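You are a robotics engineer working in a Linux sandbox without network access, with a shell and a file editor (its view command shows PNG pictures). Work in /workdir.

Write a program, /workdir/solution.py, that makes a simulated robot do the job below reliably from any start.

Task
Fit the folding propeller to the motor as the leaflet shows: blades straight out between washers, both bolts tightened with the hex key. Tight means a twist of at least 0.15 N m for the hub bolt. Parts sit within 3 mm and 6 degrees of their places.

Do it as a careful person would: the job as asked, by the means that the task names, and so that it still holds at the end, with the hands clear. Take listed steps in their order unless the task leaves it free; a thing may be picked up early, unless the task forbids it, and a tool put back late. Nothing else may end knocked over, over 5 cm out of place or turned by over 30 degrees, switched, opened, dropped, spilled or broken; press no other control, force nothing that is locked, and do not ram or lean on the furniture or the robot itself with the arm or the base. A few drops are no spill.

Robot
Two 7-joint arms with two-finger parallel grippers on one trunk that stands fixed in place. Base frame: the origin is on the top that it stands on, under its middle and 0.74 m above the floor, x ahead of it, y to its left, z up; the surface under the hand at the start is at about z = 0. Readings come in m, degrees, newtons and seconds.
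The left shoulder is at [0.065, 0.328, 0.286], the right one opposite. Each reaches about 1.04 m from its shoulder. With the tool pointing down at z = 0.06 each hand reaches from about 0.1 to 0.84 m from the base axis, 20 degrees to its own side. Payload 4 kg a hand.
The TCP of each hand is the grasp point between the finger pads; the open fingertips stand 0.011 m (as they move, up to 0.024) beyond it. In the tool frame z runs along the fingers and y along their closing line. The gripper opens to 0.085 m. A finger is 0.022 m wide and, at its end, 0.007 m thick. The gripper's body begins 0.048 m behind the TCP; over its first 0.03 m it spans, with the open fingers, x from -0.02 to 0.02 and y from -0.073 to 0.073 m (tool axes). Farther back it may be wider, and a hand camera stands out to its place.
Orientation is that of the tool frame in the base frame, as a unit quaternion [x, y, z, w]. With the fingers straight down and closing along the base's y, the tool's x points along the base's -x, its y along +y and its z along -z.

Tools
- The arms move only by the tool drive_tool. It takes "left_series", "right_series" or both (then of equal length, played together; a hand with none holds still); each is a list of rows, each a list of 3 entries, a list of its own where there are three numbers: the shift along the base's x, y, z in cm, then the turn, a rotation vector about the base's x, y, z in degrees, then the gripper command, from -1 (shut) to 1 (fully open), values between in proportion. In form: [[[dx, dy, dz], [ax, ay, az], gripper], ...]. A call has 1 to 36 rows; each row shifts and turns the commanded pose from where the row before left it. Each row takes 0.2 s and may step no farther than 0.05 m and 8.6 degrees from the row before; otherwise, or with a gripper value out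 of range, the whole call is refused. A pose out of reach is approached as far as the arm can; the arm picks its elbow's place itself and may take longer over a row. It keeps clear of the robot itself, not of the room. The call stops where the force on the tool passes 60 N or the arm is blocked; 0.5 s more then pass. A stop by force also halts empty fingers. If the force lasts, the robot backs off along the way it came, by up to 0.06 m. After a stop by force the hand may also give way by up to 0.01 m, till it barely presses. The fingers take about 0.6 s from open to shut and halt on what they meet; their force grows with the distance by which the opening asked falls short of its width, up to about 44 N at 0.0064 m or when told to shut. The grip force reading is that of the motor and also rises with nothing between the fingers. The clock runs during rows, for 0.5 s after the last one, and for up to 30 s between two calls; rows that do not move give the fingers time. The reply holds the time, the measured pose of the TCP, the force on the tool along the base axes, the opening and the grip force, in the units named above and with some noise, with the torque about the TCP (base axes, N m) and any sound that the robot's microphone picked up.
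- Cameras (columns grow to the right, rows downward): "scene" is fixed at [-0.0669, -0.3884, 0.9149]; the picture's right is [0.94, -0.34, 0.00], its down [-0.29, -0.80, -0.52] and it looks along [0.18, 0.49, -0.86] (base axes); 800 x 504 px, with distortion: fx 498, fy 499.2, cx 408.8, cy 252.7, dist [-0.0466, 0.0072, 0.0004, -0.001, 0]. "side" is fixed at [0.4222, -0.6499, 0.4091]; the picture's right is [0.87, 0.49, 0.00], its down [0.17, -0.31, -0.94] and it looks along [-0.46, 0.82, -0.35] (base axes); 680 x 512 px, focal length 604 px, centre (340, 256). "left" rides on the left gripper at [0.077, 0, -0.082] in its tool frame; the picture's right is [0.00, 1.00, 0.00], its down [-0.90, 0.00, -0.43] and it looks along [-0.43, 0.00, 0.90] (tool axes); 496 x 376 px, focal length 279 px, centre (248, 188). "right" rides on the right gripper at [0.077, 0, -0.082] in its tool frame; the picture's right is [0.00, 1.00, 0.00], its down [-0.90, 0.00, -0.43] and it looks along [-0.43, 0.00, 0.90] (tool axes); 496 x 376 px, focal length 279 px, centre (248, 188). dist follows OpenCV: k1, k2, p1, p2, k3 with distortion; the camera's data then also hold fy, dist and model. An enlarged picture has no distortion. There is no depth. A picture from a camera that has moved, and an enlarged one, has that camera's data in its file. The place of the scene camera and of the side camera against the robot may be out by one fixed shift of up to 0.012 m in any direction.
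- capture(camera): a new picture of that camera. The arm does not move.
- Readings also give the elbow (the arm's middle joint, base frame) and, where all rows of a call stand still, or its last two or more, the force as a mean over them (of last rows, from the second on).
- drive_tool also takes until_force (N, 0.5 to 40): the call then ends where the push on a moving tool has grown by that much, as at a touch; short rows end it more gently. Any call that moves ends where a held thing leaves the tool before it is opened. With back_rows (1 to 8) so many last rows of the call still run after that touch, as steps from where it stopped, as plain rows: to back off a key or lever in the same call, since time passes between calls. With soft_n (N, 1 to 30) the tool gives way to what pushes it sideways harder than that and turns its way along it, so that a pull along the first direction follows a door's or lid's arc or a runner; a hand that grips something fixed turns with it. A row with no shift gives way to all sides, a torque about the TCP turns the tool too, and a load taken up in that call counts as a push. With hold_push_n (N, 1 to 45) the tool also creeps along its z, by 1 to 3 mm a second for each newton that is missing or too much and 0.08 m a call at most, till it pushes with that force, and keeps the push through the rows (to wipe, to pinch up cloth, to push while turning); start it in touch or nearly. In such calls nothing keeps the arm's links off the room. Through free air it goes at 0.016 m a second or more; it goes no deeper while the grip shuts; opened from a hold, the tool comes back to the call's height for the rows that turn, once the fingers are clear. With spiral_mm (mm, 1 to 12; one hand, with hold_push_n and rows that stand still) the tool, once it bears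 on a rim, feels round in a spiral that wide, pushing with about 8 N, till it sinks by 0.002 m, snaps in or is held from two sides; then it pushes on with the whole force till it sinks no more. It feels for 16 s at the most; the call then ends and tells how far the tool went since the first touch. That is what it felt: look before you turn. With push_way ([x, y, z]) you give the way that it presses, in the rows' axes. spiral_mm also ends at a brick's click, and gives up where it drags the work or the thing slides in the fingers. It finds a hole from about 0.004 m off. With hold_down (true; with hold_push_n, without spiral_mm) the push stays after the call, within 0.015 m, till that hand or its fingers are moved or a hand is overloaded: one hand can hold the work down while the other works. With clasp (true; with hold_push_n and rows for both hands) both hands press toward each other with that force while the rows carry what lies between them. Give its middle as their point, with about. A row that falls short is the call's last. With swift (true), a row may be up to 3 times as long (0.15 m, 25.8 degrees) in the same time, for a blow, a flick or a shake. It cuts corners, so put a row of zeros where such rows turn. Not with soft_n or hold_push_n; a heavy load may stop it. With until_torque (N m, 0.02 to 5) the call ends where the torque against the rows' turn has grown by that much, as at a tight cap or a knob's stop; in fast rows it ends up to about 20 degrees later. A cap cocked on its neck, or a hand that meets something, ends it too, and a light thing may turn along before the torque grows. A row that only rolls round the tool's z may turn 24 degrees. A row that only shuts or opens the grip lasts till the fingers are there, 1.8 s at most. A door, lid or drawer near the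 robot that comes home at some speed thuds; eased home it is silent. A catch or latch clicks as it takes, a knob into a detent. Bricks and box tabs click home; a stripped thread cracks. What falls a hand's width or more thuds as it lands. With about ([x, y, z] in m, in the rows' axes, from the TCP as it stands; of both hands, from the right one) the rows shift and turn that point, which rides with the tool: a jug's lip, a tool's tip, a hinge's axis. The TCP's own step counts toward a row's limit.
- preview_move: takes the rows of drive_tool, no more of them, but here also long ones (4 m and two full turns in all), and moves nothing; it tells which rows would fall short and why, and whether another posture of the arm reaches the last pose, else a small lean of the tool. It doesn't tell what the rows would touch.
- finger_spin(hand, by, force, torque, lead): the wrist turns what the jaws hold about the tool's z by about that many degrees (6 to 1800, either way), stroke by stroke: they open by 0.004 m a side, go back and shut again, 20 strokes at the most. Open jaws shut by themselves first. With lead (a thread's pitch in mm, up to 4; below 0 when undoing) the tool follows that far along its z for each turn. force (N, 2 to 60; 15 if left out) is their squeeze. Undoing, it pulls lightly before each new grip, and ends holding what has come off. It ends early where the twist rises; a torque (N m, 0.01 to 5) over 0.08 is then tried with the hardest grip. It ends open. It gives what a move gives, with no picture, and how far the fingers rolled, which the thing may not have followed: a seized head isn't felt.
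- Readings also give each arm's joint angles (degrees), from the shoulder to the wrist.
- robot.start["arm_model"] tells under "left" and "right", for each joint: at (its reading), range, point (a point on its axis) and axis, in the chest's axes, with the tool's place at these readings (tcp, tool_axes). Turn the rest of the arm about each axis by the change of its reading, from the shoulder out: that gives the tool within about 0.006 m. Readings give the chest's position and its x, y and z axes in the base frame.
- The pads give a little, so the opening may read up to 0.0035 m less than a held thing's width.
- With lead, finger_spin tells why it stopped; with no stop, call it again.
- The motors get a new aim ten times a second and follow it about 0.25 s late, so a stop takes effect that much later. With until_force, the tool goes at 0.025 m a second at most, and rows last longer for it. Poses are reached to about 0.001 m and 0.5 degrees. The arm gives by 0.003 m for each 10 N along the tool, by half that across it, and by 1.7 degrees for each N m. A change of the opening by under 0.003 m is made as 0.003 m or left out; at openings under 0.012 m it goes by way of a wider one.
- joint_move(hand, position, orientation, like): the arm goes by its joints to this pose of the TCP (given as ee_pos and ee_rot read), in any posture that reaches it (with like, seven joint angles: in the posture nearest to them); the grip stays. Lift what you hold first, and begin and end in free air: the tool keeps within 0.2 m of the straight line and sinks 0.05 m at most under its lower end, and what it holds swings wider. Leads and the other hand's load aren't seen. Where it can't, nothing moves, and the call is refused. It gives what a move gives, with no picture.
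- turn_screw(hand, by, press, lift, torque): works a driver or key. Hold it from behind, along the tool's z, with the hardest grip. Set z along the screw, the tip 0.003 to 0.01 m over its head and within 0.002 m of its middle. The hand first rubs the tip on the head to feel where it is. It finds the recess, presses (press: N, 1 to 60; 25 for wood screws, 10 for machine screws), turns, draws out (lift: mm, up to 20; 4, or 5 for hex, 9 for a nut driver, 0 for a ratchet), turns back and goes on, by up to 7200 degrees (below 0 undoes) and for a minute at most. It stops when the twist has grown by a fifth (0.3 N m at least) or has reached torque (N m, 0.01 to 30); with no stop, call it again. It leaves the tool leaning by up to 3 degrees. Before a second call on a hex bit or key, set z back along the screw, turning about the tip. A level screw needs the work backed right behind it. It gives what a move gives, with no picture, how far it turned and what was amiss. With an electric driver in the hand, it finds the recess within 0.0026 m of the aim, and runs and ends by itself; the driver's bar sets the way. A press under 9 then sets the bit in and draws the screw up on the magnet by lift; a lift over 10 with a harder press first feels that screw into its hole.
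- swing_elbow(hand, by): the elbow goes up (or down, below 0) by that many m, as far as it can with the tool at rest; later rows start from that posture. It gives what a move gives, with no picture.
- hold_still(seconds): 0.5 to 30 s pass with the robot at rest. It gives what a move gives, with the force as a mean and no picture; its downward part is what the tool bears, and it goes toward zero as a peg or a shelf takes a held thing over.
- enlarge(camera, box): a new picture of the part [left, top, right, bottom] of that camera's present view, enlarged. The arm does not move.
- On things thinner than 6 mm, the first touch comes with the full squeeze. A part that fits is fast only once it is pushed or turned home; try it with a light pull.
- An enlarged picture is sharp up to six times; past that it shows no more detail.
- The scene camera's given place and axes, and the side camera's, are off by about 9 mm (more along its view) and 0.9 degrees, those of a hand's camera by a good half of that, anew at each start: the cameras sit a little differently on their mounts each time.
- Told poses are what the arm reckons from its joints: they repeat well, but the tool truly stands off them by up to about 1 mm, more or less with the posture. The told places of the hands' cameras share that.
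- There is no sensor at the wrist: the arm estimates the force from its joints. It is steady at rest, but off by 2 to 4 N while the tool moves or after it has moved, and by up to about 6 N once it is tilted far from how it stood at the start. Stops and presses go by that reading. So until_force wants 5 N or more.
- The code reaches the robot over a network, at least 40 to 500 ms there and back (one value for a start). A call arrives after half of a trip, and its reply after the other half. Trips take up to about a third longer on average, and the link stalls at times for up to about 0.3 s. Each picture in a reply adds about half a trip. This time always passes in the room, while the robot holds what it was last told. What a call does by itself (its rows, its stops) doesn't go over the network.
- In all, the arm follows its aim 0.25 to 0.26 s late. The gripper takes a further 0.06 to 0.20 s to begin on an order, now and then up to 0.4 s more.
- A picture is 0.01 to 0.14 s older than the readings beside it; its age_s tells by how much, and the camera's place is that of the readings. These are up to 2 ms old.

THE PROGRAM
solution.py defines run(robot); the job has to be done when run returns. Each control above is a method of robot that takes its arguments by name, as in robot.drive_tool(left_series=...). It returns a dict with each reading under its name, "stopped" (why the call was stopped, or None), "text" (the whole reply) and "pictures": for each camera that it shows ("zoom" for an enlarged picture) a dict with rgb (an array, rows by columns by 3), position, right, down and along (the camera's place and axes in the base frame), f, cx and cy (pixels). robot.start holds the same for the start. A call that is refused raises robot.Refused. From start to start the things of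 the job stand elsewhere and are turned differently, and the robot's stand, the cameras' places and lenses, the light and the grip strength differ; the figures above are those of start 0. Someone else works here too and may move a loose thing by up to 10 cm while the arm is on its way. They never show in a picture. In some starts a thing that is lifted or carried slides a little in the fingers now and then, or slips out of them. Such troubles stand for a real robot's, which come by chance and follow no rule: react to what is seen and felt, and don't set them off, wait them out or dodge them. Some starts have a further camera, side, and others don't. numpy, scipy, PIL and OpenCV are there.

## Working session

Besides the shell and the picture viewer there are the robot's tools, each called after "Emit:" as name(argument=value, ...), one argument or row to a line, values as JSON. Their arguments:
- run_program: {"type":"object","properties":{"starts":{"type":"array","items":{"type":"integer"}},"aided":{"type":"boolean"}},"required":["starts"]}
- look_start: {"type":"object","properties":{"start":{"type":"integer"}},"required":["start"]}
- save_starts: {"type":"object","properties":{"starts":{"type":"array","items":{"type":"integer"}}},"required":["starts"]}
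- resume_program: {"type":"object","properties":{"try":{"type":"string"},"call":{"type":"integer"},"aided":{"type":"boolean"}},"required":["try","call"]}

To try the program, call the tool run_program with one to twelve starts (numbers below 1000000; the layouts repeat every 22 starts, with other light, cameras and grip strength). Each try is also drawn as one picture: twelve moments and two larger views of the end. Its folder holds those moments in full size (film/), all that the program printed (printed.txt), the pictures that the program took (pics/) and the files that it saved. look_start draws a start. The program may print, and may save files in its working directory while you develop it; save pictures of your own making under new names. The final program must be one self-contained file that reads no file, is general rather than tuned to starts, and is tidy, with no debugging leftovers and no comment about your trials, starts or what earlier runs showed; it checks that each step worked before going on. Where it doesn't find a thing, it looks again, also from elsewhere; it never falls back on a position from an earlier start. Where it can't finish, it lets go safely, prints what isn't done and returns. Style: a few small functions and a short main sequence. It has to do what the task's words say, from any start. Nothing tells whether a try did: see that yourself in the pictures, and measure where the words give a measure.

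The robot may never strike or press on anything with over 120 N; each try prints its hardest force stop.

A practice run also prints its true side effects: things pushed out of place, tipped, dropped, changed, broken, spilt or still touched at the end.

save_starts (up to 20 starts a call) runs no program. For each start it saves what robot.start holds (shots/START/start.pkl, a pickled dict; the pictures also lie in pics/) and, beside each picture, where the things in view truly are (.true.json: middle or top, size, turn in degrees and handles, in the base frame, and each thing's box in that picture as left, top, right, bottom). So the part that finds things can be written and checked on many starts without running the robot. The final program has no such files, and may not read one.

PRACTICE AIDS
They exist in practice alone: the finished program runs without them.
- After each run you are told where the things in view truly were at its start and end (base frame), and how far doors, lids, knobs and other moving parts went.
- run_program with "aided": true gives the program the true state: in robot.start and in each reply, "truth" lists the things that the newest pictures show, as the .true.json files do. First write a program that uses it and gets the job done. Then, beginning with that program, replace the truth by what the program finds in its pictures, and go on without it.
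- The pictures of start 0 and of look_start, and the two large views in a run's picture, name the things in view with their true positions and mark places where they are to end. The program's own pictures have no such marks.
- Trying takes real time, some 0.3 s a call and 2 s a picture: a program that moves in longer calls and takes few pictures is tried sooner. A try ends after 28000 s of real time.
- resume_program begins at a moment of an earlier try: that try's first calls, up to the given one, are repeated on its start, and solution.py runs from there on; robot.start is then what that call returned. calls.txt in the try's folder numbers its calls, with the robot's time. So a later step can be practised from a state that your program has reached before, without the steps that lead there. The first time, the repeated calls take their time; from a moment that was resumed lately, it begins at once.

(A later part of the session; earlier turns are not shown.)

```bash
cd /workdir/dev/src; cat a_geometry.py b_shapes.py c_pictures.py
```

```text
"""Fits the folding propeller to the motor and tightens both bolts with the hex key.

Lengths are in mm and angles in degrees. A pose is a 4 x 4 matrix in the base frame.
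The sections: geometry, shapes, pictures, arms, room, planning, handling, key work, main.
"""
from collections import namedtuple
from functools import cached_property, reduce
from itertools import islice, product

import cv2
import numpy as np
from numpy.linalg import inv, norm
from scipy.spatial import ConvexHull
from scipy.spatial.distance import cdist
from scipy.spatial.transform import Rotation

DICE = np.random.default_rng(1)


class Trouble(Exception):
    """A step did not work."""


# ---------------------------------------------------------------- geometry

def pose(place=(0, 0, 0), turn=(0, 0, 0)):
    T = np.eye(4)
    T[:3, :3] = Rotation.from_rotvec(turn, degrees=True).as_matrix()
    T[:3, 3] = place
    return T


def at(x=0.0, y=0.0, z=0.0, yaw=0.0):
    c, s = np.cos(np.radians(yaw)), np.sin(np.radians(yaw))
    return np.array([[c, -s, 0, x], [s, c, 0, y], [0, 0, 1, z], [0, 0, 0, 1.0]])


def put(T, points):
    return np.asarray(points, float) @ T[:3, :3].T + T[:3, 3]


def nudged(T, step):
    """T shifted by step[:3] and turned about its own origin by step[3:], in the base axes."""
    N = pose(turn=step[3:]) @ T
    N[:3, 3] = T[:3, 3] + step[:3]
    return N


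def step_between(A, B):
    """The step that nudges pose A into pose B."""
    turn = Rotation.from_matrix(B[:3, :3] @ A[:3, :3].T).as_rotvec(degrees=True)
    return np.r_[B[:3, 3] - A[:3, 3], turn]


def distance(A, B):
    return norm(A[:3, 3] - B[:3, 3])


def heading(vector):
    return np.degrees(np.arctan2(vector[1], vector[0]))


def slant(T):
    """How far the pose's z axis is from straight up."""
    return np.degrees(np.arccos(np.clip(T[2, 2], -1, 1)))


def pointing_down(tilt):
    """The tool turned fingers down, the camera on the -x side and raised by the tilt."""
    return pose(turn=(0, 180 + tilt, 0))


def rotations(axis, angles):
    """Rotation matrices about one axis, for many angles."""
    x, y, z = axis
    K, a = np.array([[0, -z, y], [z, 0, -x], [-y, x, 0]]), np.radians(angles)[:, None, None]
    return np.eye(3) + np.sin(a) * K + (1 - np.cos(a)) * (K @ K)


def circle(radius, z, x=0.0, y=0.0, corners=32):
    a = np.linspace(0, 2 * np.pi, corners, endpoint=False)
    return np.c_[x + radius * np.cos(a), y + radius * np.sin(a), np.full(corners, float(z))]


def oval(z):
    """The outline that the hub's bar and the clamp plate share."""
    rim = circle(17, z, corners=36) @ at(yaw=5)[:3, :3].T
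    rim[:, 0] += POST * np.sign(rim[:, 0])
    return rim


def prism(rim, bottom):
    return np.vstack([rim, rim * (1, 1, 0) + (0, 0, bottom)])


def rod(radius, bottom, top, x=0.0, y=0.0):
    return prism(circle(radius, top, x, y), bottom)


def block(xs, ys, zs):
    return np.array(list(product(xs, ys, zs)), float)


def rounded(solid, radius):
    """A solid grown by a radius on all sides."""
    ways = np.array([way for way in product((-1, 0, 1), repeat=3) if any(way)])
    return (solid[:, None] + radius * ways / norm(ways, axis=1)[:, None]).reshape(-1, 3)


def skin(solid, spacing):
    """Points all over the surface of a convex solid."""
    points = []
    for a, b, c in solid[ConvexHull(solid).simplices]:
        t = np.linspace(0, 1, int(2 * max(norm(b - a), norm(c - a), norm(c - b)) / spacing) + 2)
        u, v = (w.reshape(-1, 1) for w in np.meshgrid(t, t))
        points.append((a + u * (b - a) + v * (c - a))[(u + v)[:, 0] <= 1.0001])
    points = np.vstack(points)
    return points[np.unique(np.round(points / spacing), axis=0, return_index=True)[1]]


def bounds(solids, rounding=0.0):
    """Rows of middle, half size and corner radius of the box round each solid."""
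    return np.array([[*(s.max(0) + s.min(0)) / 2, *np.ptp(s, axis=0) / 2, rounding] for s in solids])


def box_distance(points, boxes):
    """For each point, how far it is from the nearest of the boxes."""
    out = np.maximum(np.abs(points[:, None] - boxes[:, :3]) - boxes[:, 3:6], 0)
    return (np.sqrt((out * out).sum(2)) - boxes[:, 6]).min(1)


def beads(a, b, radius):
    """A row of balls (x, y, z, radius) from a to b."""
    count = int(norm(np.subtract(b, a)) / (0.45 * radius)) + 2
    return np.c_[np.linspace(a, b, count), np.full(count, float(radius))]


# ---------------------------------------------------------------- shapes

POST = 27.0         # from the motor's axis to each post
REST = 177.0        # from the motor's axis to each blade rest
BAR_TOP, POST_TOP, RIG_TOP = 52.0, 70.3, 9.0
TRAY_TOP, SLEEVE_TOP, TUBE_TOP = 5.0, 12.5, 45.0
WASHER_THICK, ROOT_THICK, PLATE_THICK = 2.5, 10.0, 8.0
SHANK, BOLT_LONG, PITCH = 12.0, 20.0, 1.25
KEY_LONG = 122.0
PEGS = [at(x, y, 15.0) for x in (-103, -150) for y in (-25, 25)]     # in the tray's frame
SLEEVES = [at(-60, y, TRAY_TOP) for y in (-25, 25)]


class Shape:
    """A rigid thing, as convex solids, and the edges and colours by which a picture shows it.

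    rims: closed edges, each with 1 if it is brighter inside, -1 if darker, 0 if either.
    outlined: the solids whose silhouette counts as an edge too, each with the same kind of number.
    paint: pairs of a colour and points that show it. A search begins from the first colour.
    spins: the turns about z that leave the thing looking the same.
    """

    def __init__(self, name, solids=(), rims=(), outlined=(), paint=(), spins=(0,), spacing=3.0):
        self.name, self.solids, self.rims, self.outlined = name, solids, rims, outlined
        self.paint, self.spins = paint, spins
        self.boxes = bounds(solids) if solids else None
        self.points = np.vstack([skin(s, spacing) for s in solids]) if solids else None

    def placed(self, T):
        return [put(T, s) for s in self.solids]


def blade_solids():
    """The root ring, then the airfoil between stations of x, half chord, half thickness, twist and height."""
    stations = [(13, 10.7, 3, 0, 6), (35, 12.1, 2.7, 7, 6), (60, 20, 2.5, 17, 6.3), (90, 22, 2.2, 15, 6),
                (130, 20, 1.9, 11, 5.3), (170, 16.6, 1.5, 8, 4.6), (207, 12.2, 1.2, 4, 4.2),
                (227.5, 8, 1, 3, 4), (234.5, 3.3, 0.8, 3, 4)]
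    cuts = [put(pose((x, 0, z), (twist, 0, 0)), circle(1, 0, corners=12)[:, ::-1] * (0, chord, thick))
            for x, chord, thick, twist, z in stations]
    return [rod(16, 0, ROOT_THICK)] + [np.vstack(pair) for pair in zip(cuts, cuts[1:])]


def rig_solids():
    """The base plate, the motor with its bar and posts, and the blade rests with their lips."""
    motor = [block((-199.5, 199.5), (-51.7, 51.7), (RIG_TOP - 1, RIG_TOP)), rod(46, RIG_TOP, 42),
             block((-8, 8), (-54, 54), (RIG_TOP, 30))]
    bar = [prism(oval(BAR_TOP), 42)] + [rod(6.5, BAR_TOP, POST_TOP, x) for x in (-POST, POST)]
    rests = [block((x - 8, x + 8), (-26, 26), (RIG_TOP, 54)) for x in (-REST, REST)]
    lips = [block((x - 8, x + 8), (y - 2, y + 2), (54, 60)) for x in (-REST, REST) for y in (-24, 24)]
    return motor + bar + rests + lips


def tray_solids():
    """The base plate, the key's tube, the washers' pegs and the bolts' sleeves."""
    pegs = [rod(6.5, TRAY_TOP, 18, *T[:2, 3]) for T in PEGS]
    sleeves = [rod(6.5, TRAY_TOP, SLEEVE_TOP, *T[:2, 3]) for T in SLEEVES]
    return [block((-180, 30), (-51.8, 51.8), (TRAY_TOP - 1, TRAY_TOP)), rod(6.5, TRAY_TOP, TUBE_TOP)] + pegs + sleeves


def frame(xs, ys, z):
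    return block(xs, ys, (z,))[[0, 1, 3, 2]]


def leaflet_face(heights, ys):
    return np.array([(0.7 * z, y, z) for z in heights for y in ys], float)


ROUND = tuple(range(0, 360, 15))
BOLT_SOLIDS = [rod(6.5, SHANK, BOLT_LONG), np.vstack([rod(3.7, 1.8, SHANK), circle(2.2, 0)])]
KEY_SOLIDS = [rounded(block((-35, 35), (-4, 4), (KEY_LONG - 13, KEY_LONG - 5)), 5), rod(3.2, 0, KEY_LONG - 18)]
ALONG = np.linspace(-1, 1, 9)

WASHER = Shape("washer", [rod(15, 0, WASHER_THICK)], spins=ROUND,
               rims=[(circle(15, WASHER_THICK), 1), (circle(7, WASHER_THICK), -1)],
               paint=[("light", circle(11, WASHER_THICK)), ("shade", circle(18, 0))])
BLADE = Shape("blade", blade_solids(), outlined=[(solid, 0) for solid in blade_solids()[1:]], spacing=4,
              rims=[(circle(6.9, ROOT_THICK), 0), (circle(16, ROOT_THICK), 0)],
              paint=[("orange", block((209, 216, 223), (-4, 4), (5,))), ("dark", circle(11, ROOT_THICK, corners=8)),
                     ("dark", block(120 + 75 * ALONG, (-9, 0, 9), (6,)))])
PLATE = Shape("clamp plate", [prism(oval(PLATE_THICK), 0)], spins=(0, 180),
              rims=[(oval(PLATE_THICK), 0)] + [(circle(4.3, PLATE_THICK, x), 0) for x in (-POST, POST)],
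              paint=[("red", block(34 * ALONG, (-10, 10), (PLATE_THICK,))), ("red", block((-39, 39), (-3, 3), (PLATE_THICK,)))])
BOLT = Shape("bolt", BOLT_SOLIDS, outlined=[(solid, 1) for solid in BOLT_SOLIDS], spins=ROUND, spacing=2,
             rims=[(circle(6.45, BOLT_LONG), 0)],
             paint=[("light", np.vstack([block((0,), (-4, 0, 4), (14, 16, 18)), block((0,), (-2, 0, 2), (3, 6, 9))])),
                    ("shade", np.vstack([block((0,), (-8.5, 8.5), (13, 16, 19)), block((0,), (-6, 6), (3, 6, 9))]))])
KEY = Shape("hex key", KEY_SOLIDS, outlined=[(solid, 0) for solid in KEY_SOLIDS], spins=(0, 180),
            paint=[("blue", block(35 * ALONG, (-4, 4), (KEY_LONG - 3,)))])
RIG = Shape("motor", rig_solids(), spacing=4,
            rims=[(frame((-199.5, 199.5), (-51.7, 51.7), RIG_TOP), 0), (oval(BAR_TOP), 1)],
            paint=[("yellow", block((x - 4, x + 4), 20 * ALONG, (54,))) for x in (-REST, REST)])
HUB = Shape("hub", rims=[(oval(BAR_TOP), 1)] + [(circle(4.7, POST_TOP, x), -1) for x in (-POST, POST)])
SLEEVE = Shape("sleeve", rims=[(circle(3.7, SLEEVE_TOP - TRAY_TOP), -1), (circle(6.5, SLEEVE_TOP - TRAY_TOP), 0)])
TRAY = Shape("tray", tray_solids(), rims=[(frame((-180, 30), (-51.8, 51.8), TRAY_TOP), 0)],
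             paint=[("blue", block((-3, 3), (-3, 3), (TRAY_TOP + KEY_LONG - 3,))),
                    ("grey", block(-95 + 75 * ALONG, (-44, 0, 44), (TRAY_TOP,))),
                    ("green", block(-95 + 75 * ALONG, (-58, 58), (0,)))])
LEAFLET = Shape("leaflet", [np.vstack([leaflet_face((0, 265), (-210, 210)), block((185,), (-210, 210), (0,))])], spacing=20,
                paint=[("grey", leaflet_face((3, 10, 25, 50), np.linspace(-206, 206, 22))),
                       ("grey", leaflet_face((4, 10, 20, 40, 70, 100), (-206, -190, 190, 206))),
                       ("green", block((-4, -12, -30), np.linspace(-206, 206, 22), (0,))),
                       ("green", block((-2, 3), (-260, -230, -214, 214, 230, 260), (0,)))])


def finger_reach(gap):
    """How far the fingertips stand beyond the TCP."""
    return np.interp(gap, (0, 21, 30, 42.4, 64.5, 85.3), (24, 24, 23.5, 22.3, 18, 11))


def finger_solids(gap):
    """Pads, finger backs and lower links, in the tool's frame."""
    g, tip = gap / 2, finger_reach(gap)
    sizes = [(11, 6.5, 38, 0), (8, 13, 45, 6), (14, 31, 62, 39)]
    return [block((-x, x), (side * g, side * (g + thick)), (tip - back, tip - front))
            for x, thick, back, front in sizes for side in (-1, 1)]


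def hand_boxes(gap):
    """The whole hand up to the wrist, in the tool's frame."""
    tip, wide = finger_reach(gap), 61 + 0.14 * gap
    waist = (gap / 2 + 31 + wide) / 2
    body = [block((-19, 19), (-waist, waist), (tip - 76, tip - 60)), block((-8, 8), (-wide, wide), (-92, tip - 74)),
            block((-19, 19), (-42, 42), (-100, -48)), block((-53, -30), (-16, 16), (-120, -81)),
            block((37, 97), (-14, 14), (-118, -82)), block((30, 79), (-44, 44), (-168, -134))]
    tubes = [(0, 0, -195, 0, 0, 65, 38), (0, 0, -295, 0, 0, 15, 46)]
    return np.vstack([bounds(finger_solids(gap) + body), tubes])


def pad_marks(gap):
    """The light flanks of both pads, as the hand's camera sees them."""
    tip = finger_reach(gap) - 3.8
    flanks = [block((11,), (s * (gap / 2 + 1.37), s * (gap / 2 + 6.38)), (tip - 33.8, tip)) for s in (-1, 1)]
    return Shape("fingers", rims=[(flank[[0, 1, 3, 2]], 0) for flank in flanks])


MAST = np.vstack([beads((0, 0, -10), (0, 0, 15), 50), beads((0, 0, 50), (0, 0, 80), 42),
                  beads((-110, -18, 100), (55, -18, 100), 15), beads((-110, 18, 100), (55, 18, 100), 15),
                  beads((-10, 0, 110), (-170, 0, 730), 23), beads((-170, 0, 730), (-170, 0, 850), 25),
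                  beads((-130, -60, 880), (-130, 60, 880), 90)])


# ---------------------------------------------------------------- pictures

Fit = namedtuple("Fit", "pose quality seen")    # quality: share of the edges in view that were found
HUES = {"red": (-14, 10, 0.55), "orange": (11, 33, 0.5), "yellow": (37, 60, 0.5), "green": (100, 160, 0.17),
        "blue": (205, 235, 0.45)}       # from, to, least saturation


class View:
    """One picture with the pose of its camera (x right, y down, z along the view)."""

    def __init__(self, picture, camera):
        self.rgb, self.camera = np.asarray(picture["rgb"]), camera
        self.focal, self.centre = picture["f"], np.array([picture["cx"], picture["cy"]]) - 0.5
        self.size = np.array(self.rgb.shape[1::-1])
        self.smooth = cv2.GaussianBlur(np.sqrt(self.rgb.astype(np.float32) * 255), (0, 0), 0.9)
        self.hand = []      # solids of the robot that stand in the way

    @cached_property
    def colours(self):
        """For each colour, the pixels that show it."""
        hue, strength, value = cv2.split(cv2.cvtColor(cv2.blur(self.rgb, (2, 2)) / np.float32(255), cv2.COLOR_RGB2HSV))
        found = {name: ((hue - low) % 360 < high - low) & (strength > least) for name, (low, high, least) in HUES.items()}
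        dark = value < 0.75 * np.median(value[found["green"]] if found["green"].any() else value)
        found.update(dark=dark & (strength < 0.25) & ~found["green"], grey=~dark & (strength < 0.17))
        return {name: pixels.astype(np.float32) for name, pixels in found.items()}

    def project(self, points):
        p = (points - self.camera[:3, 3]) @ self.camera[:3, :3]
        return p[..., :2] / np.maximum(p[..., 2:], 5) * self.focal + self.centre

    def ground(self, pixel, z):
        """The point at height z that a pixel shows."""
        ray = self.camera[:3, :3] @ np.r_[(pixel - self.centre) / self.focal, 1]
        return self.camera[:3, 3] + ray * (z - self.camera[2, 3]) / ray[2]

    def scale(self, point):
        """Pixels for each mm at a point."""
        return self.focal / max(5, (point - self.camera[:3, 3]) @ self.camera[:3, 2])

    def sample(self, image, pixels):
        pixels = pixels.astype(np.float32)
        return cv2.remap(image, pixels[..., 0], pixels[..., 1], cv2.INTER_LINEAR, borderMode=cv2.BORDER_REPLICATE)

    def brightness(self, points):
        return self.sample(self.smooth, self.project(points)[None])[0].mean(1)

    def cover(self, solids, rim=3):
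        """For each pixel, the top height of the solids that it shows, with a rim round them."""
        mask = np.zeros(self.rgb.shape[:2], np.float32)
        for solid in sorted(solids, key=lambda s: s[:, 2].max()):
            outline = cv2.convexHull(self.project(solid).clip(-9999, 9999).astype(np.int32))
            cv2.fillConvexPoly(mask, outline, max(solid[:, 2].max(), 0.1))
        return cv2.dilate(mask, np.ones((2 * rim + 1,) * 2, np.uint8))

    def shows(self, points, mask):
        """Which points are in the picture and not under something in the mask."""
        pixels = self.project(points)
        inside = ((pixels > 3) & (pixels < self.size - 4)).all(-1)
        column, row = np.moveaxis(np.where(inside[..., None], pixels, 0).astype(int), -1, 0)
        return inside & (mask[row, column] <= np.maximum(points[..., 2], 0))


def along_loop(view, T, loop, polarity):
    """Rows of point, outward direction in the picture and polarity, every few pixels round a loop."""
    pixels = view.project(put(T, loop)).clip(-3000, 3000)
    sides = np.roll(pixels, -1, 0) - pixels
    lengths = norm(sides, axis=1) + 1e-9
    ends = np.cumsum(lengths)
    marks = np.arange(0.5, ends[-1], np.clip(ends[-1] / 60, 2, 5))
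    i = np.searchsorted(ends, marks)
    share = 1 - (ends[i] - marks) / lengths[i]
    points = loop[i] + share[:, None] * (np.roll(loop, -1, 0)[i] - loop[i])
    way = np.sign(np.sum(pixels[:, 0] * sides[:, 1] - pixels[:, 1] * sides[:, 0]))
    return np.c_[points, way * sides[i, ::-1] * (1, -1) / lengths[i, None], np.full(len(i), polarity)]


def model_edges(view, shape, T, mask):
    """The edges of a shape at pose T that the view should show."""
    facing = not shape.solids or T[:3, 2] @ (view.camera[:3, 3] - T[:3, 3]) > 0.25 * distance(view.camera, T)
    rows = [along_loop(view, T, loop, polarity) for loop, polarity in shape.rims if facing]
    hulls = [view.project(put(T, solid)).astype(np.float32) for solid, _ in shape.outlined]
    whole = view.cover(shape.placed(T), 0) if hulls else None
    for (solid, polarity), pixels in zip(shape.outlined, hulls):
        edge = along_loop(view, T, solid[cv2.convexHull(pixels, returnPoints=False)[:, 0]], polarity)
        if len(edge):
            beyond = view.project(put(T, edge[:, :3])) + 3 * edge[:, 3:5]
            rows.append(edge[view.sample(whole, beyond[None])[0] == 0])
    rows = np.vstack(rows + [np.zeros((0, 6))])
    return rows[view.shows(put(T, rows[:, :3]), mask)]


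def contrast(change, polarity):
    """Edge strength from the colour change outward, counting only the right sense."""
    return norm(change, axis=-1) * (polarity * change.sum(-1) <= 0)


def nearest_edges(view, pixels, rows, span):
    """For each model point, the offset to the likeliest edge within span pixels, and its strength."""
    steps = np.arange(-span - 1.5, span + 1.6, 0.5)
    profile = view.sample(view.smooth, pixels[:, None] + steps[:, None] * rows[:, None, 3:5])
    power = contrast(profile[:, 4:] - profile[:, :-4], rows[:, 5:]) / 2
    left, middle, right, steps = power[:, :-2], power[:, 1:-1], power[:, 2:], steps[3:-3]
    peak = (middle >= left) & (middle > right)
    best = np.argmax(peak * np.sqrt(middle) * np.exp(-0.5 * (steps / span) ** 2), 1)
    a, b, c, is_peak = (v[np.arange(len(best)), best] for v in (left, middle, right, peak))
    return steps[best] + 0.25 * (a - c) / np.minimum(a - 2 * b + c, -1e-6), b * is_peak


def slide(view, shape, T, mask, reach):
    """Slides a shape over the picture by up to reach mm. Gives its best score and pose."""
    rows = model_edges(view, shape, T, mask)
    if len(rows) < 12:
        return 0.0, T
    rows = rows[::len(rows) // 90 + 1]
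    middle = put(T, rows[:, :3]).mean(0)
    span = reach * view.scale(middle)
    stride = max(1.0, span / 16)
    steps = np.arange(-int(span / stride), int(span / stride) + 1) * stride
    shifts = np.array(list(product(steps, steps)))
    pixels, across = view.project(put(T, rows[:, :3])) + shifts[:, None], rows[:, 3:5] * max(1.2, 0.75 * stride)
    change = view.sample(view.smooth, pixels + across) - view.sample(view.smooth, pixels - across)
    power = contrast(change, rows[:, 5])
    scores = (power / (power + 25)).mean(1) * (1 - 0.15 * (norm(shifts, axis=1) / max(span, 1)) ** 2)
    best = np.argmax(scores)
    ray = middle - view.camera[:3, 3]
    sideways = view.camera[:3, :2] @ shifts[best] / view.scale(middle)
    if ray[2] < -0.5 * norm(ray):
        sideways -= ray * sideways[2] / ray[2]
    return scores[best], at(*sideways) @ T


def refine(view, shape, T, mask, doubt, spans=(6, 3, 2)):
    """Pulls a pose onto the picture's edges. doubt: its uncertainty, as a step of six numbers."""
    step, stiffness = np.zeros(6), np.diag(1 / np.square(doubt))
    for span in (*spans, None):
        rows = model_edges(view, shape, nudged(T, step), mask)
        if len(rows) < 12:
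            return Fit(T, 0.0, len(rows))

        def offsets(s):
            return (view.project(put(nudged(T, s), rows[:, :3])) * rows[:, 3:5]).sum(1)

        found, power = nearest_edges(view, view.project(put(nudged(T, step), rows[:, :3])), rows, span or 3)
        if span is None:
            return Fit(nudged(T, step), np.mean((abs(found) < 1.3) & (power > 2.5)), len(rows))
        wanted = offsets(step) + found
        for _ in range(5):
            error = offsets(step) - wanted
            slope = np.stack([(offsets(step + d) - wanted - error) / 0.01 for d in 0.01 * np.eye(6)], 1)
            weight = power / (power + 6) / (1 + (error / (0.25 * span)) ** 2) * min(1, 60 / len(rows)) * 2
            step = step - np.linalg.solve(slope.T * weight @ slope + stiffness,
                                          slope.T * weight @ error + stiffness @ step)


def match(view, shape, guesses, reach, doubt, hidden=()):
    """The best fit of a shape within reach mm of any of the guessed poses."""
    mask = view.cover([*view.hand, *hidden])
    trials = sorted((slide(view, shape, T, mask, reach) for T in guesses), key=lambda trial: -trial[0])
    return max((refine(view, shape, T, mask, doubt) for _, T in trials[:3]), key=lambda fit: fit.quality)


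def agreement(views, shape, poses):
    """For each of many poses, how well the colours in the views agree with the shape's paint."""
    shares, masks = [], [view.cover(view.hand, 5) for view in views]
    for colour, marks in shape.paint:
        points = marks @ poses[:, :3, :3].transpose(0, 2, 1) + poses[:, None, :3, 3]
        seen = np.array([view.shows(points, mask) for view, mask in zip(views, masks)])
        right = np.array([view.sample(view.colours[colour], view.project(points)) for view in views])
        shares.append((seen * right).sum((0, 2)) / np.maximum(seen.sum((0, 2)), 0.5 * len(marks)))
    return np.mean(shares, 0)


def best_painted(views, shape, poses, spread):
    """The pose near any of the given ones that agrees best with the colours, after its agreement."""
    for scale in spread * np.array([1, 0.5, 0.25, 0.1]):
        best = np.array(poses)[np.argsort(agreement(views, shape, np.array(poses)))[-20:]]
        poses = [T @ at(*DICE.normal(0, scale, 4) * (1, 1, 0, 0.3)) for T in best for _ in range(20)] + list(best)
    scores = agreement(views, shape, np.array(poses))
    return scores.max(), poses[np.argmax(scores)]
```

```bash
cd /workdir/dev/src; cat d_arms.py e_room.py f_planning.py
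```

```text
# ---------------------------------------------------------------- arms

OPEN = 85.0
PARKED = np.array([32.0, -32, 95, 75, -25, 95, 0])      # upper arm leaning away from the work


def camera_pose(picture):
    T = np.eye(4)
    T[:3, :3] = Rotation.from_matrix(np.c_[picture["right"], picture["down"], picture["along"]]).as_matrix()
    T[:3, 3] = 1000 * np.asarray(picture["position"])
    return T


class Chain:
    """Forward and inverse kinematics of one arm."""

    def __init__(self, start, side):
        model, chest = start["arm_model"][side], 1000 * np.array(start["chest position"])
        self.read_at, self.limits = np.array(model["at"]), np.array(model["range"])
        self.pivots = 1000 * np.array(model["point"]) + chest
        self.axes = np.array(model["axis"]) / norm(model["axis"], axis=1)[:, None]
        self.tool = pose(1000 * np.array(model["tcp"]) + chest,
                         Rotation.from_matrix(np.transpose(model["tool_axes"])).as_rotvec(degrees=True))
        (self.upright,), (pivots,), (axes,) = self.forward(np.zeros((1, 7)))
        self.senses = np.sign(axes.sum(1))
        self.shoulder = np.r_[pivots[0, :2], pivots[1, 2]]
        self.lengths = np.diff([*pivots[[1, 3, 5], 2], self.upright[2, 3]])

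    def forward(self, postures):
        """Tool poses, joint places and joint axes for rows of joint angles."""
        T, pivots, axes = np.tile(np.eye(4), (len(postures), 1, 1)), [], []
        for pivot, axis, angles in zip(self.pivots, self.axes, (postures - self.read_at).T):
            pivots.append(T[:, :3, :3] @ pivot + T[:, :3, 3])
            axes.append(T[:, :3, :3] @ axis)
            T[:, :3, :3] = T[:, :3, :3] @ rotations(axis, angles)
            T[:, :3, 3] = pivots[-1] - T[:, :3, :3] @ pivot
        return T @ self.tool, np.stack(pivots, 1), np.stack(axes, 1)

    def postures(self, T, swivels=np.arange(-75, 76, 15)):
        """Joint angles that reach T, for each elbow swivel and branch, or None beyond reach."""
        upper, fore, hand = self.lengths
        wrist = T[:3, 3] - hand * T[:3, 2] - self.shoulder
        line = wrist / norm(wrist)
        foot = (upper ** 2 - fore ** 2 + wrist @ wrist) / (2 * norm(wrist))
        if abs(foot) >= upper:
            return None
        up = np.array([-1e-3, 0, 1]) - line[2] * line
        elbow = foot * line + np.sqrt(upper ** 2 - foot ** 2) * rotations(line, swivels) @ (up / norm(up))
        y, z, rows = (0, 1, 0), (0, 0, 1), []
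        for front in (1, -1):
            q1, q2 = heading(front * elbow.T), front * np.degrees(np.arccos((elbow[:, 2] / upper).clip(-1, 1)))
            R = rotations(z, q1) @ rotations(y, q2)
            forearm = np.einsum("nji,nj->in", R, wrist - elbow)
            q3, q4 = heading(forearm), np.degrees(np.arctan2(norm(forearm[:2], axis=0), forearm[2]))
            W = (R @ rotations(z, q3) @ rotations(y, q4)).transpose(0, 2, 1) @ T[:3, :3] @ self.upright[:3, :3].T
            for bend in (1, -1):
                q6 = bend * np.degrees(np.arccos(W[:, 2, 2].clip(-1, 1)))
                rows.append(np.c_[q1, q2, q3, q4, heading(bend * W[:, :2, 2].T), q6,
                                  heading(bend * (W[:, 2, :2] * (-1, 1)).T)])
        return self.polished(np.vstack(rows) * self.senses, T)

    def polished(self, postures, T):
        """Newton steps that take up the small side offsets of the links."""
        for _ in range(2):
            tools, pivots, axes = self.forward(postures)
            error = np.c_[(T[:3, 3] - tools[:, :3, 3]) / 300, np.cross(tools[:, :3, :3], T[:3, :3], axis=-2).sum(2) / 2]
            slope = np.dstack([np.cross(axes, tools[:, None, :3, 3] - pivots) / 300, axes])
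            pull = np.linalg.solve(slope.transpose(0, 2, 1) @ slope + 1e-3 * np.eye(6), error[..., None])
            postures = postures + np.degrees(slope @ pull)[..., 0]
        return (postures + 180) % 360 - 180

    def slack(self, postures):
        """How far each posture is from the nearest end of a joint."""
        return np.minimum(postures - self.limits[:, 0], self.limits[:, 1] - postures).min(-1)

    def column(self):
        """Balls for the base and shoulder, which never move."""
        x, y, z = self.shoulder
        return np.vstack([beads((x, y, 0), (x, y, z), 47), beads((x - 35, y, 20), (x - 35, y, 70), 33)])

    def links(self, pivots):
        """Balls for the upper arm (the first eight) and the forearm, for each set of joint places."""
        upper = np.linspace(pivots[:, 1], pivots[:, 3], 9, axis=1)[:, 1:]
        fore = np.linspace(pivots[:, 3], pivots[:, 5], 8, axis=1)[:, 1:]
        radii = np.r_[56, 52, 48, 48, 48, 48, 52, 60, 52, 46, 42, 42, 42, 44, 48]
        return np.dstack([np.hstack([upper, fore]), np.tile(radii, (len(pivots), 1))])

    def balls(self, posture):
        """Balls round the whole arm and its hand."""
        (tool,), pivots, _ = self.forward(posture[None])
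        wrist, middle, tip = put(tool, [(0, 0, -self.lengths[2]), (25, 0, -130), (0, 0, -10)])
        return np.vstack([self.column(), self.links(pivots)[0], beads(wrist, middle, 50), beads(middle, tip, 85)])


class Arm:
    """One arm with its gripper and camera."""

    def __init__(self, robot, side):
        self.robot, self.side, self.chain = robot, side, Chain(robot.start, side)
        self.grip = 1.0
        self.part, self.in_hand = None, None        # what it holds, and its pose in the tool's frame
        self.note(robot.start)
        self.aim = self.tool                        # the commanded pose
        self.told_mount = inv(self.tool) @ camera_pose(robot.start["pictures"][side])
        self.mount = self.told_mount.copy()

    @property
    def busy(self):
        return bool(np.abs(self.joints - PARKED).max() > 12)

    def note(self, reply):
        def read(name):
            return np.array(reply[f"{self.side}_{name}"], float)

        self.tool = pose(1000 * read("ee_pos"), Rotation.from_quat(read("ee_rot")).as_rotvec(degrees=True))
        self.joints, self.gap = read("joint angles"), 1000 * read("finger_gap")
        self.force, self.moment = read("ft_force"), read("moment")

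    def call(self, control, **arguments):
        """Runs a control. Gives why it was stopped, or None."""
        reply = getattr(self.robot, control)(**arguments)
        self.note(reply)
        miss = step_between(self.tool, self.aim)
        if reply["stopped"] or norm(miss[:3]) > 2.5 or norm(miss[3:]) > 1.5:
            self.aim = self.tool
        return reply["stopped"]

    def rows(self, steps):
        return {f"{self.side}_series": [[(s[:3] / 10).tolist(), s[3:].tolist(), self.grip] for s in np.array(steps, float)]}

    def drive(self, steps, **options):
        self.aim = reduce(nudged, np.array(steps, float), self.aim)
        return self.call("drive_tool", **self.rows(steps), **options)

    def move(self, T, stride=12.0, **options):
        """Goes straight to the pose T, by at most stride mm in each row."""
        step = step_between(self.aim, T)
        count = min(36, int(max(norm(step[:3]) / stride, norm(step[3:]) / 5)) + 1)
        return self.drive([step / count] * count, **options)

    def can_pass(self, poses):
        """Asks the robot whether the tool can go through these poses from where it is."""
        steps = [step_between(a, b) for a, b in zip([self.tool, *poses], poses)]
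        return "fall short" not in self.robot.preview_move(**self.rows(steps))["text"]

    def swing(self, posture):
        T = self.aim = self.chain.forward(posture[None])[0][0]
        return self.call("joint_move", hand=self.side, position=(T[:3, 3] / 1000).tolist(),
                         orientation=Rotation.from_matrix(T[:3, :3]).as_quat().tolist(), like=posture.tolist())

    def jaws(self, gap):
        self.grip = float(np.clip(2 * gap / OPEN - 1, -1, 1))
        self.drive([np.zeros(6)])

    def view(self, picture):
        self.tool = camera_pose(picture) @ inv(self.told_mount)
        view = View(picture, self.tool @ self.mount)
        view.hand = [put(self.tool, solid) for solid in finger_solids(self.gap)]
        return view

    def snap(self):
        return self.view(self.robot.capture(camera=self.side)["pictures"][self.side])

    def zoom(self, point, radius):
        """An enlarged picture of what lies within radius of a point."""
        whole = self.wide_view
        whole.camera = self.tool @ self.mount
        half = whole.size / whole.size[1] * np.clip(radius * whole.scale(point), 32, whole.size[1] / 2 - 1)
        middle = np.clip(whole.project(np.asarray(point, float)), half, whole.size - half)
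        box = np.r_[middle - half, middle + half].round().astype(int).tolist()
        return self.view(self.robot.enlarge(camera=self.side, box=box)["pictures"]["zoom"])

    def calibrate(self):
        """Finds how the camera really sits on the hand, from how it sees the finger pads."""
        self.wide_view = self.snap()
        for gap in (66, 58, 74, 66):
            self.jaws(gap)
            self.call("hold_still", seconds=0.5)
            view = self.zoom(self.tool[:3, 3], gap / 2 + 12)
            view.hand = []
            guesses = [at(*view.camera[:3, 2] * depth) @ self.tool for depth in range(-16, 17, 2)]
            fit = match(view, pad_marks(self.gap), guesses, 20, (4, 4, 4, 0.7, 0.7, 0.7))
            self.mount = inv(fit.pose) @ view.camera
            if fit.quality > 0.85:
                return
            self.mount[:3, :3] = self.told_mount[:3, :3]
        raise Trouble(f"the {self.side} camera does not show the fingers clearly")


# ---------------------------------------------------------------- room

FAR = 25.0                  # clearances beyond this are all alike
SELF_MARGIN = 13.0          # what the robot keeps between its own parts
ZONE = (-220.0, 560.0)      # the arms stay between these x
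HEADROOM = 135.0            # upper arms and forearms stay above all that lies on the table


class Thing:
    """A shape at a pose."""

    def __init__(self, shape, T):
        self.shape, self.pose = shape, T

    def solids(self):
        return self.shape.placed(self.pose)

    def middle(self):
        return put(self.pose, self.shape.points.mean(0))

    def balls(self, margin):
        points = put(self.pose, self.shape.points)
        return np.c_[points, np.full(len(points), 20.0 if self.shape is LEAFLET else margin)]


class Room:
    """The arms, and all that is known to stand round them."""

    def __init__(self, robot):
        self.arms = [Arm(robot, "left"), Arm(robot, "right")]
        self.things = []
        self.table = None           # the corners of the top
        self.unknown = 285.0        # things not yet found may stand this high

    def every(self, shape):
        return [thing for thing in self.things if thing.shape is shape]

    def the(self, shape):
        return self.every(shape)[0]

    def other(self, arm):
        return self.arms[arm is self.arms[0]]

    def add(self, things):
        """Takes in those of the things that are not known yet."""
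        for thing in things:
            if all(norm(thing.middle() - known.middle()) > 12 for known in self.every(thing.shape)):
                self.things.append(thing)

    def on_table(self, point, margin=-10.0):
        return cv2.pointPolygonTest(self.table, (float(point[0]), float(point[1])), True) > margin

    def level(self, point):
        """The height of the table, the rig's plate or the tray under a point."""
        plates = [(put(inv(base.pose), point), base.shape.boxes[0]) for base in self.every(RIG) + self.every(TRAY)]
        return max([box[2] + box[5] for p, box in plates if (abs(p - box[:3]) < box[3:6])[:2].all()], default=0.0)

    def robot_solids(self):
        """The parts of the robot that stand on the table."""
        columns = [rod(52, 0, 330, *arm.chain.shoulder[:2]) for arm in self.arms]
        return columns + [rod(52, 0, 45), block((-120, 67), (-32, 32), (85, 112)), rod(40, 0, 90)]


def box_clearance(T, boxes, balls, floor):
    """How far boxes in the frame T are from the balls and from a level floor."""
    lowest = (put(T, boxes[:, :3])[:, 2] - boxes[:, 3:6] @ abs(T[2, :3]) - boxes[:, 6]).min()
    balls = balls[balls[:, 2] + balls[:, 3] > lowest - FAR]
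    local, sizes = (balls[:, :3] - T[:3, 3]) @ T[:3, :3], boxes[:, 3:6] + boxes[:, 6:]
    room = balls[:, 3:] + FAR
    near = ((local > (boxes[:, :3] - sizes).min(0) - room) & (local < (boxes[:, :3] + sizes).max(0) + room)).all(1)
    return min(lowest - floor, (box_distance(local[near], boxes) - balls[near, 3]).min(initial=FAR))


class Space:
    """The free space round one arm, with the other arm in a given posture."""

    def __init__(self, room, arm, margin=0.0, other=PARKED, without=None):
        self.arm, self.floor = arm, max(margin, room.unknown)
        robot = np.vstack([MAST, room.other(arm).chain.balls(other)]) + (0, 0, 0, SELF_MARGIN)
        things = [thing.balls(margin) for thing in room.things if thing is not without]
        self.column = arm.chain.column() + (0, 0, 0, SELF_MARGIN)
        self.balls = np.vstack([robot, self.column, *things])
        self.tall = np.vstack([robot, *(thing.balls(margin) for thing in room.every(LEAFLET))])

    def for_hand(self, T, boxes):
        x = put(T, boxes[:, :3])[:, 0]
        return min(box_clearance(T, boxes, self.balls, self.floor), x.min() - 40 - ZONE[0], ZONE[1] - 40 - x.max())

    def for_links(self, postures, boxes):
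        """For each posture, the clearance of the upper arm and the forearm."""
        tools, pivots, _ = self.arm.chain.forward(postures)
        links = self.arm.chain.links(pivots)
        middles, radii = links[..., :3], links[..., 3]

        def to_balls(balls):
            return (cdist(middles.reshape(-1, 3), balls[:, :3]) - balls[:, 3]).min(1).reshape(radii.shape)

        upper = (middles[:, :8] - tools[:, None, :3, 3]) @ tools[:, :3, :3]
        to_hand = box_distance(upper.reshape(-1, 3), boxes).reshape(-1, 8) - SELF_MARGIN
        x, z = middles[..., 0], middles[..., 2]
        around = np.minimum.reduce([to_balls(self.tall), x - ZONE[0], ZONE[1] - x, z - HEADROOM])
        return np.hstack([around - radii, to_hand - radii[:, :8], (to_balls(self.column) - radii)[:, 8:]]).min(1)

    def on_the_way(self, postures):
        """The least clearance of the arm, its hand and what it holds, over a row of postures."""
        arm, boxes = self.arm, hand_boxes(self.arm.gap)
        least = min(self.for_links(postures, boxes).min(), arm.chain.slack(postures).min())
        tools, pivots, _ = arm.chain.forward(postures)
        for T, links in zip(tools, arm.chain.links(pivots)):
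            least = min(least, self.for_hand(T, boxes))
            if arm.part:
                balls = np.vstack([self.balls, links + (0, 0, 0, SELF_MARGIN)])
                least = min(least, box_clearance(T @ arm.in_hand, arm.part.shape.boxes, balls, self.floor))
            if least < -FAR:
                break
        return least


# ---------------------------------------------------------------- planning

RISE = 60.0         # each pick and each placing begins this far above its pose

Grasp = namedtuple("Grasp", "in_hand width merit")      # in_hand: the part's pose in the tool's frame
Stop = namedtuple("Stop", "merit arm grasp pose posture")       # pose: the part's, turned as the hand meets it


def grasp(point, yaw, tilt, sink, width, merit=0.0):
    """Fingers either side of a point on a part's top, their lowest corner sink below it."""
    sine, cosine = abs(np.sin(np.radians(tilt))), np.cos(np.radians(tilt))
    inward = min(11.0, 0.5 * sink / max(sine, 1e-6))
    contact = (np.sign(tilt) * (inward - 11), 0, finger_reach(width) - (sink - inward * sine) / cosine)
    tool = at(*point, yaw) @ pointing_down(tilt) @ at(*np.negative(contact))
    return Grasp(inv(tool), width, merit - abs(tilt - 25) / 8 - 4 * (tilt < 0))


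def grasps(thing):
    """The ways to take a part as it lies."""
    tilts = (0, 15, 25, 35, 45, -15, -30)
    if thing.shape is WASHER and thing.pose[2, 3] < 2:
        return [grasp((0, 0, WASHER_THICK), 0, 0, 1.7, 30)]
    if thing.shape is WASHER:
        return [grasp((0, 0, WASHER_THICK), 0, tilt, 4.5, 30) for tilt in tilts]
    if thing.shape is BLADE:
        return [grasp((0, 0, ROOT_THICK), way + skew, tilt, 6, 32, -abs(skew) / 10)
                for way, skew, tilt in product((0, 180), (0, -20, 20), tilts)]
    if thing.shape is PLATE:
        return [grasp((x, 0, PLATE_THICK), 0, tilt, 5, 34, -abs(x) / 8) for x, tilt in product((0, -18, 18), tilts)]
    if thing.shape is BOLT and slant(thing.pose) > 45:
        return [grasp((0, 0, BOLT_LONG), 0, tilt, 8, 13) for tilt in (50, 55, 60)]
    if thing.shape is BOLT:
        return [grasp((0, 0, BOLT_LONG), 0, tilt, 7, 13) for tilt in tilts]
    return [grasp((0, 0, KEY_LONG), 0, tilt, 20, 18) for tilt in tilts]


def best_posture(space, poses, gap):
    """The best posture at poses[0] from which the hand can pass through all the poses, after its merit.

    A merit is 0 at best. Gives None where there is no such posture.
    """
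    chain, boxes = space.arm.chain, hand_boxes(gap)
    clearance = 9.0
    for T in poses[::-1]:
        clearance = min(clearance, space.for_hand(T, boxes) if T[2, 2] < 0 else 0)
        if clearance < 0.5:
            return None
    sequence = [chain.postures(T) for T in poses]
    if any(postures is None for postures in sequence):
        return None
    slack = np.min([chain.slack(postures) for postures in sequence], 0)
    jump = np.abs(np.diff(sequence, axis=0)).max((0, 2), initial=0)
    rows = np.flatnonzero((slack > 4) & (jump < 45))
    if len(rows) == 0:
        return None
    links = np.min([space.for_links(postures[rows], boxes) for postures in (sequence[0], sequence[-1])], 0)
    elbow = chain.forward(sequence[0])[1][:, 3, 2]
    merits = np.minimum(slack[rows] - 20, 0) / 4 + np.minimum(links - FAR, 0) / 5 + (elbow[rows] - elbow.max()) / 40
    merits -= 3 * (sequence[0][rows, 5] < 0) + 3 * (sequence[0][rows, 1] < 0) + 100 * (links < 2)
    best = np.argmax(merits)
    return (merits[best] + np.sqrt(clearance) - 3, sequence[0][rows[best]]) if links[best] >= 2 else None


def best_stop(space, shape, T, grip):
    """The best way for a hand to meet a part at the pose T with this grasp, or None."""
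    def strain(turned):
        wrist = put(turned @ inv(grip.in_hand), (0, 0, -space.arm.chain.lengths[2]))
        return abs(norm(wrist - space.arm.chain.shoulder) - 420)

    stops = []
    for turned in sorted((T @ at(yaw=spin) for spin in shape.spins), key=strain):
        tool = turned @ inv(grip.in_hand)
        found = abs(tool[2, 1]) < 0.13 and best_posture(space, [at(z=RISE) @ tool, tool], grip.width + 12)
        if found:
            stops.append(Stop(found[0] + grip.merit, space.arm, grip, turned, found[1]))
            if found[0] > -1.5 or len(stops) == 6:
                break
    return max(stops, key=lambda stop: stop.merit, default=None)


def best_pair(spaces, shape, choices, start, goal):
    """The best stops at two poses that one arm can make with one grasp, or None."""
    best, best_merit = None, -np.inf
    for arm, grip in sorted(choices, key=lambda choice: (-choice[1].merit, -choice[0].busy)):
        if 2 * grip.merit < best_merit + 3:
            break
        second = best_stop(spaces[arm], shape, goal, grip)
        first = second and best_stop(spaces[arm], shape, start, grip)
        if first and first.merit + second.merit > best_merit:
            best, best_merit = (first, second), first.merit + second.merit
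    return best


def resting_places(room, thing):
    """Free places where a part can be put down to be taken anew."""
    if thing.shape in (WASHER, BOLT):
        places = [room.the(TRAY).pose @ T for T in (PEGS if thing.shape is WASHER else SLEEVES)]
        return [T for T in places if all(distance(T, t.pose) > 12 for t in room.every(thing.shape) if t is not thing)]
    balls = np.vstack([MAST, *(arm.chain.column() for arm in room.arms),
                       *(t.balls(0) for t in room.things if t is not thing)])
    places = [at(*DICE.uniform((60, -450, 0, 0), (380, 450, 0, 360))) for _ in range(1500)]
    return (T for T in places if room.is_bare(put(T, thing.shape.points[::5]))
            and min(box_distance(put(inv(T), balls[:, :3]), thing.shape.boxes) - balls[:, 3]) > 20)


def plan_move(room, thing, goal):
    """A stop to pick a part at and a stop to set it down: at the goal, or else at a place on the way."""
    spaces = {arm: Space(room, arm, without=thing) for arm in room.arms}
    shape, choices = thing.shape, list(product(room.arms, grasps(thing)))
    direct = best_pair(spaces, shape, choices, thing.pose, goal)
    if direct:
        return direct
    picks = [(arm, grip) for arm, grip in choices if best_stop(spaces[arm], shape, thing.pose, grip)]
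    finishes = [(arm, grip) for arm, grip in product(room.arms, grasps(Thing(shape, goal)))
                if best_stop(spaces[arm], shape, goal, grip)]
    relays = []
    for place in islice(resting_places(room, thing), 60):
        onward = best_pair(spaces, shape, finishes, goal, place)
        there = onward and best_pair(spaces, shape, picks, thing.pose, place)
        if there:
            relays.append((min(stop.merit for stop in there + onward), there))
        if len(relays) == 4:
            break
    if not relays:
        raise Trouble(f"neither arm can bring the {shape.name} to its place")
    return max(relays, key=lambda relay: relay[0])[1]


def leg_clearance(space, a, b):
    swing = np.abs(b - a) @ (9, 9, 7, 7, 5, 5, 3)
    return space.on_the_way(np.linspace(a, b, int(swing / 15) + 2))


def route(space, start, goal):
    """Postures that lead from start to goal through free space, each leg straight in the joints."""
    least = min(0.0, *(space.on_the_way(posture[None]) for posture in (start, goal))) - 0.5
    trees = [[[start]], [[goal]]]       # each a list of paths from its root
    for attempt in range(600):
        grown, other = trees[attempt % 2], trees[1 - attempt % 2]
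        path = grown[0]
        if attempt:
            aim = start + DICE.random() * (goal - start) + DICE.normal(0, 15 + attempt / 12, 7)
            path = min(grown, key=lambda p: norm(p[-1] - aim))
            aim = path[-1] + (aim - path[-1]) * min(1, DICE.uniform(15, 60) / norm(aim - path[-1]))
            if leg_clearance(space, path[-1], aim) < least:
                continue
            path = path + [aim]
            grown.append(path)
        back = min(other, key=lambda p: norm(p[-1] - path[-1]))
        if leg_clearance(space, path[-1], back[-1]) >= least:
            whole = path + back[::-1]
            return shortened(space, whole[::-1] if attempt % 2 else whole, least)
    raise Trouble(f"the {space.arm.side} arm finds no free way")


def shortened(space, path, least):
    for i in range(len(path) - 1, 1, -1):
        if leg_clearance(space, path[0], path[i]) >= least:
            return [path[0]] + shortened(space, path[i:], least)
    return path[:1] + (shortened(space, path[1:], least) if len(path) > 1 else [])


def straight_pieces(chain, a, b):
    """Cuts a leg into pieces on which the tool goes nearly straight."""
    first, middle, last = chain.forward(np.linspace(a, b, 3))[0][:, :3, 3]
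    if norm(middle - (first + last) / 2) < 35 and np.abs(b - a).max() < 130:
        return [b]
    return straight_pieces(chain, a, (a + b) / 2) + straight_pieces(chain, (a + b) / 2, b)


def travel(room, arm, goal):
    """Takes an arm to a posture, after parking the other one."""
    other = room.other(arm)
    if goal is not PARKED and other.busy:
        travel(room, other, PARKED)
    for _ in range(4):
        path = route(Space(room, arm, 15, other.joints, arm.part), arm.joints, goal)
        try:
            for a, b in zip(path, path[1:]):
                for posture in straight_pieces(arm.chain, a, b):
                    stopped = arm.swing(posture)
                    if stopped:
                        raise Trouble(f"the {arm.side} arm was stopped on its way: {stopped}")
            return
        except arm.robot.Refused as refusal:
            print("refused", refusal)
    raise Trouble(f"the {arm.side} arm refuses the way")
```

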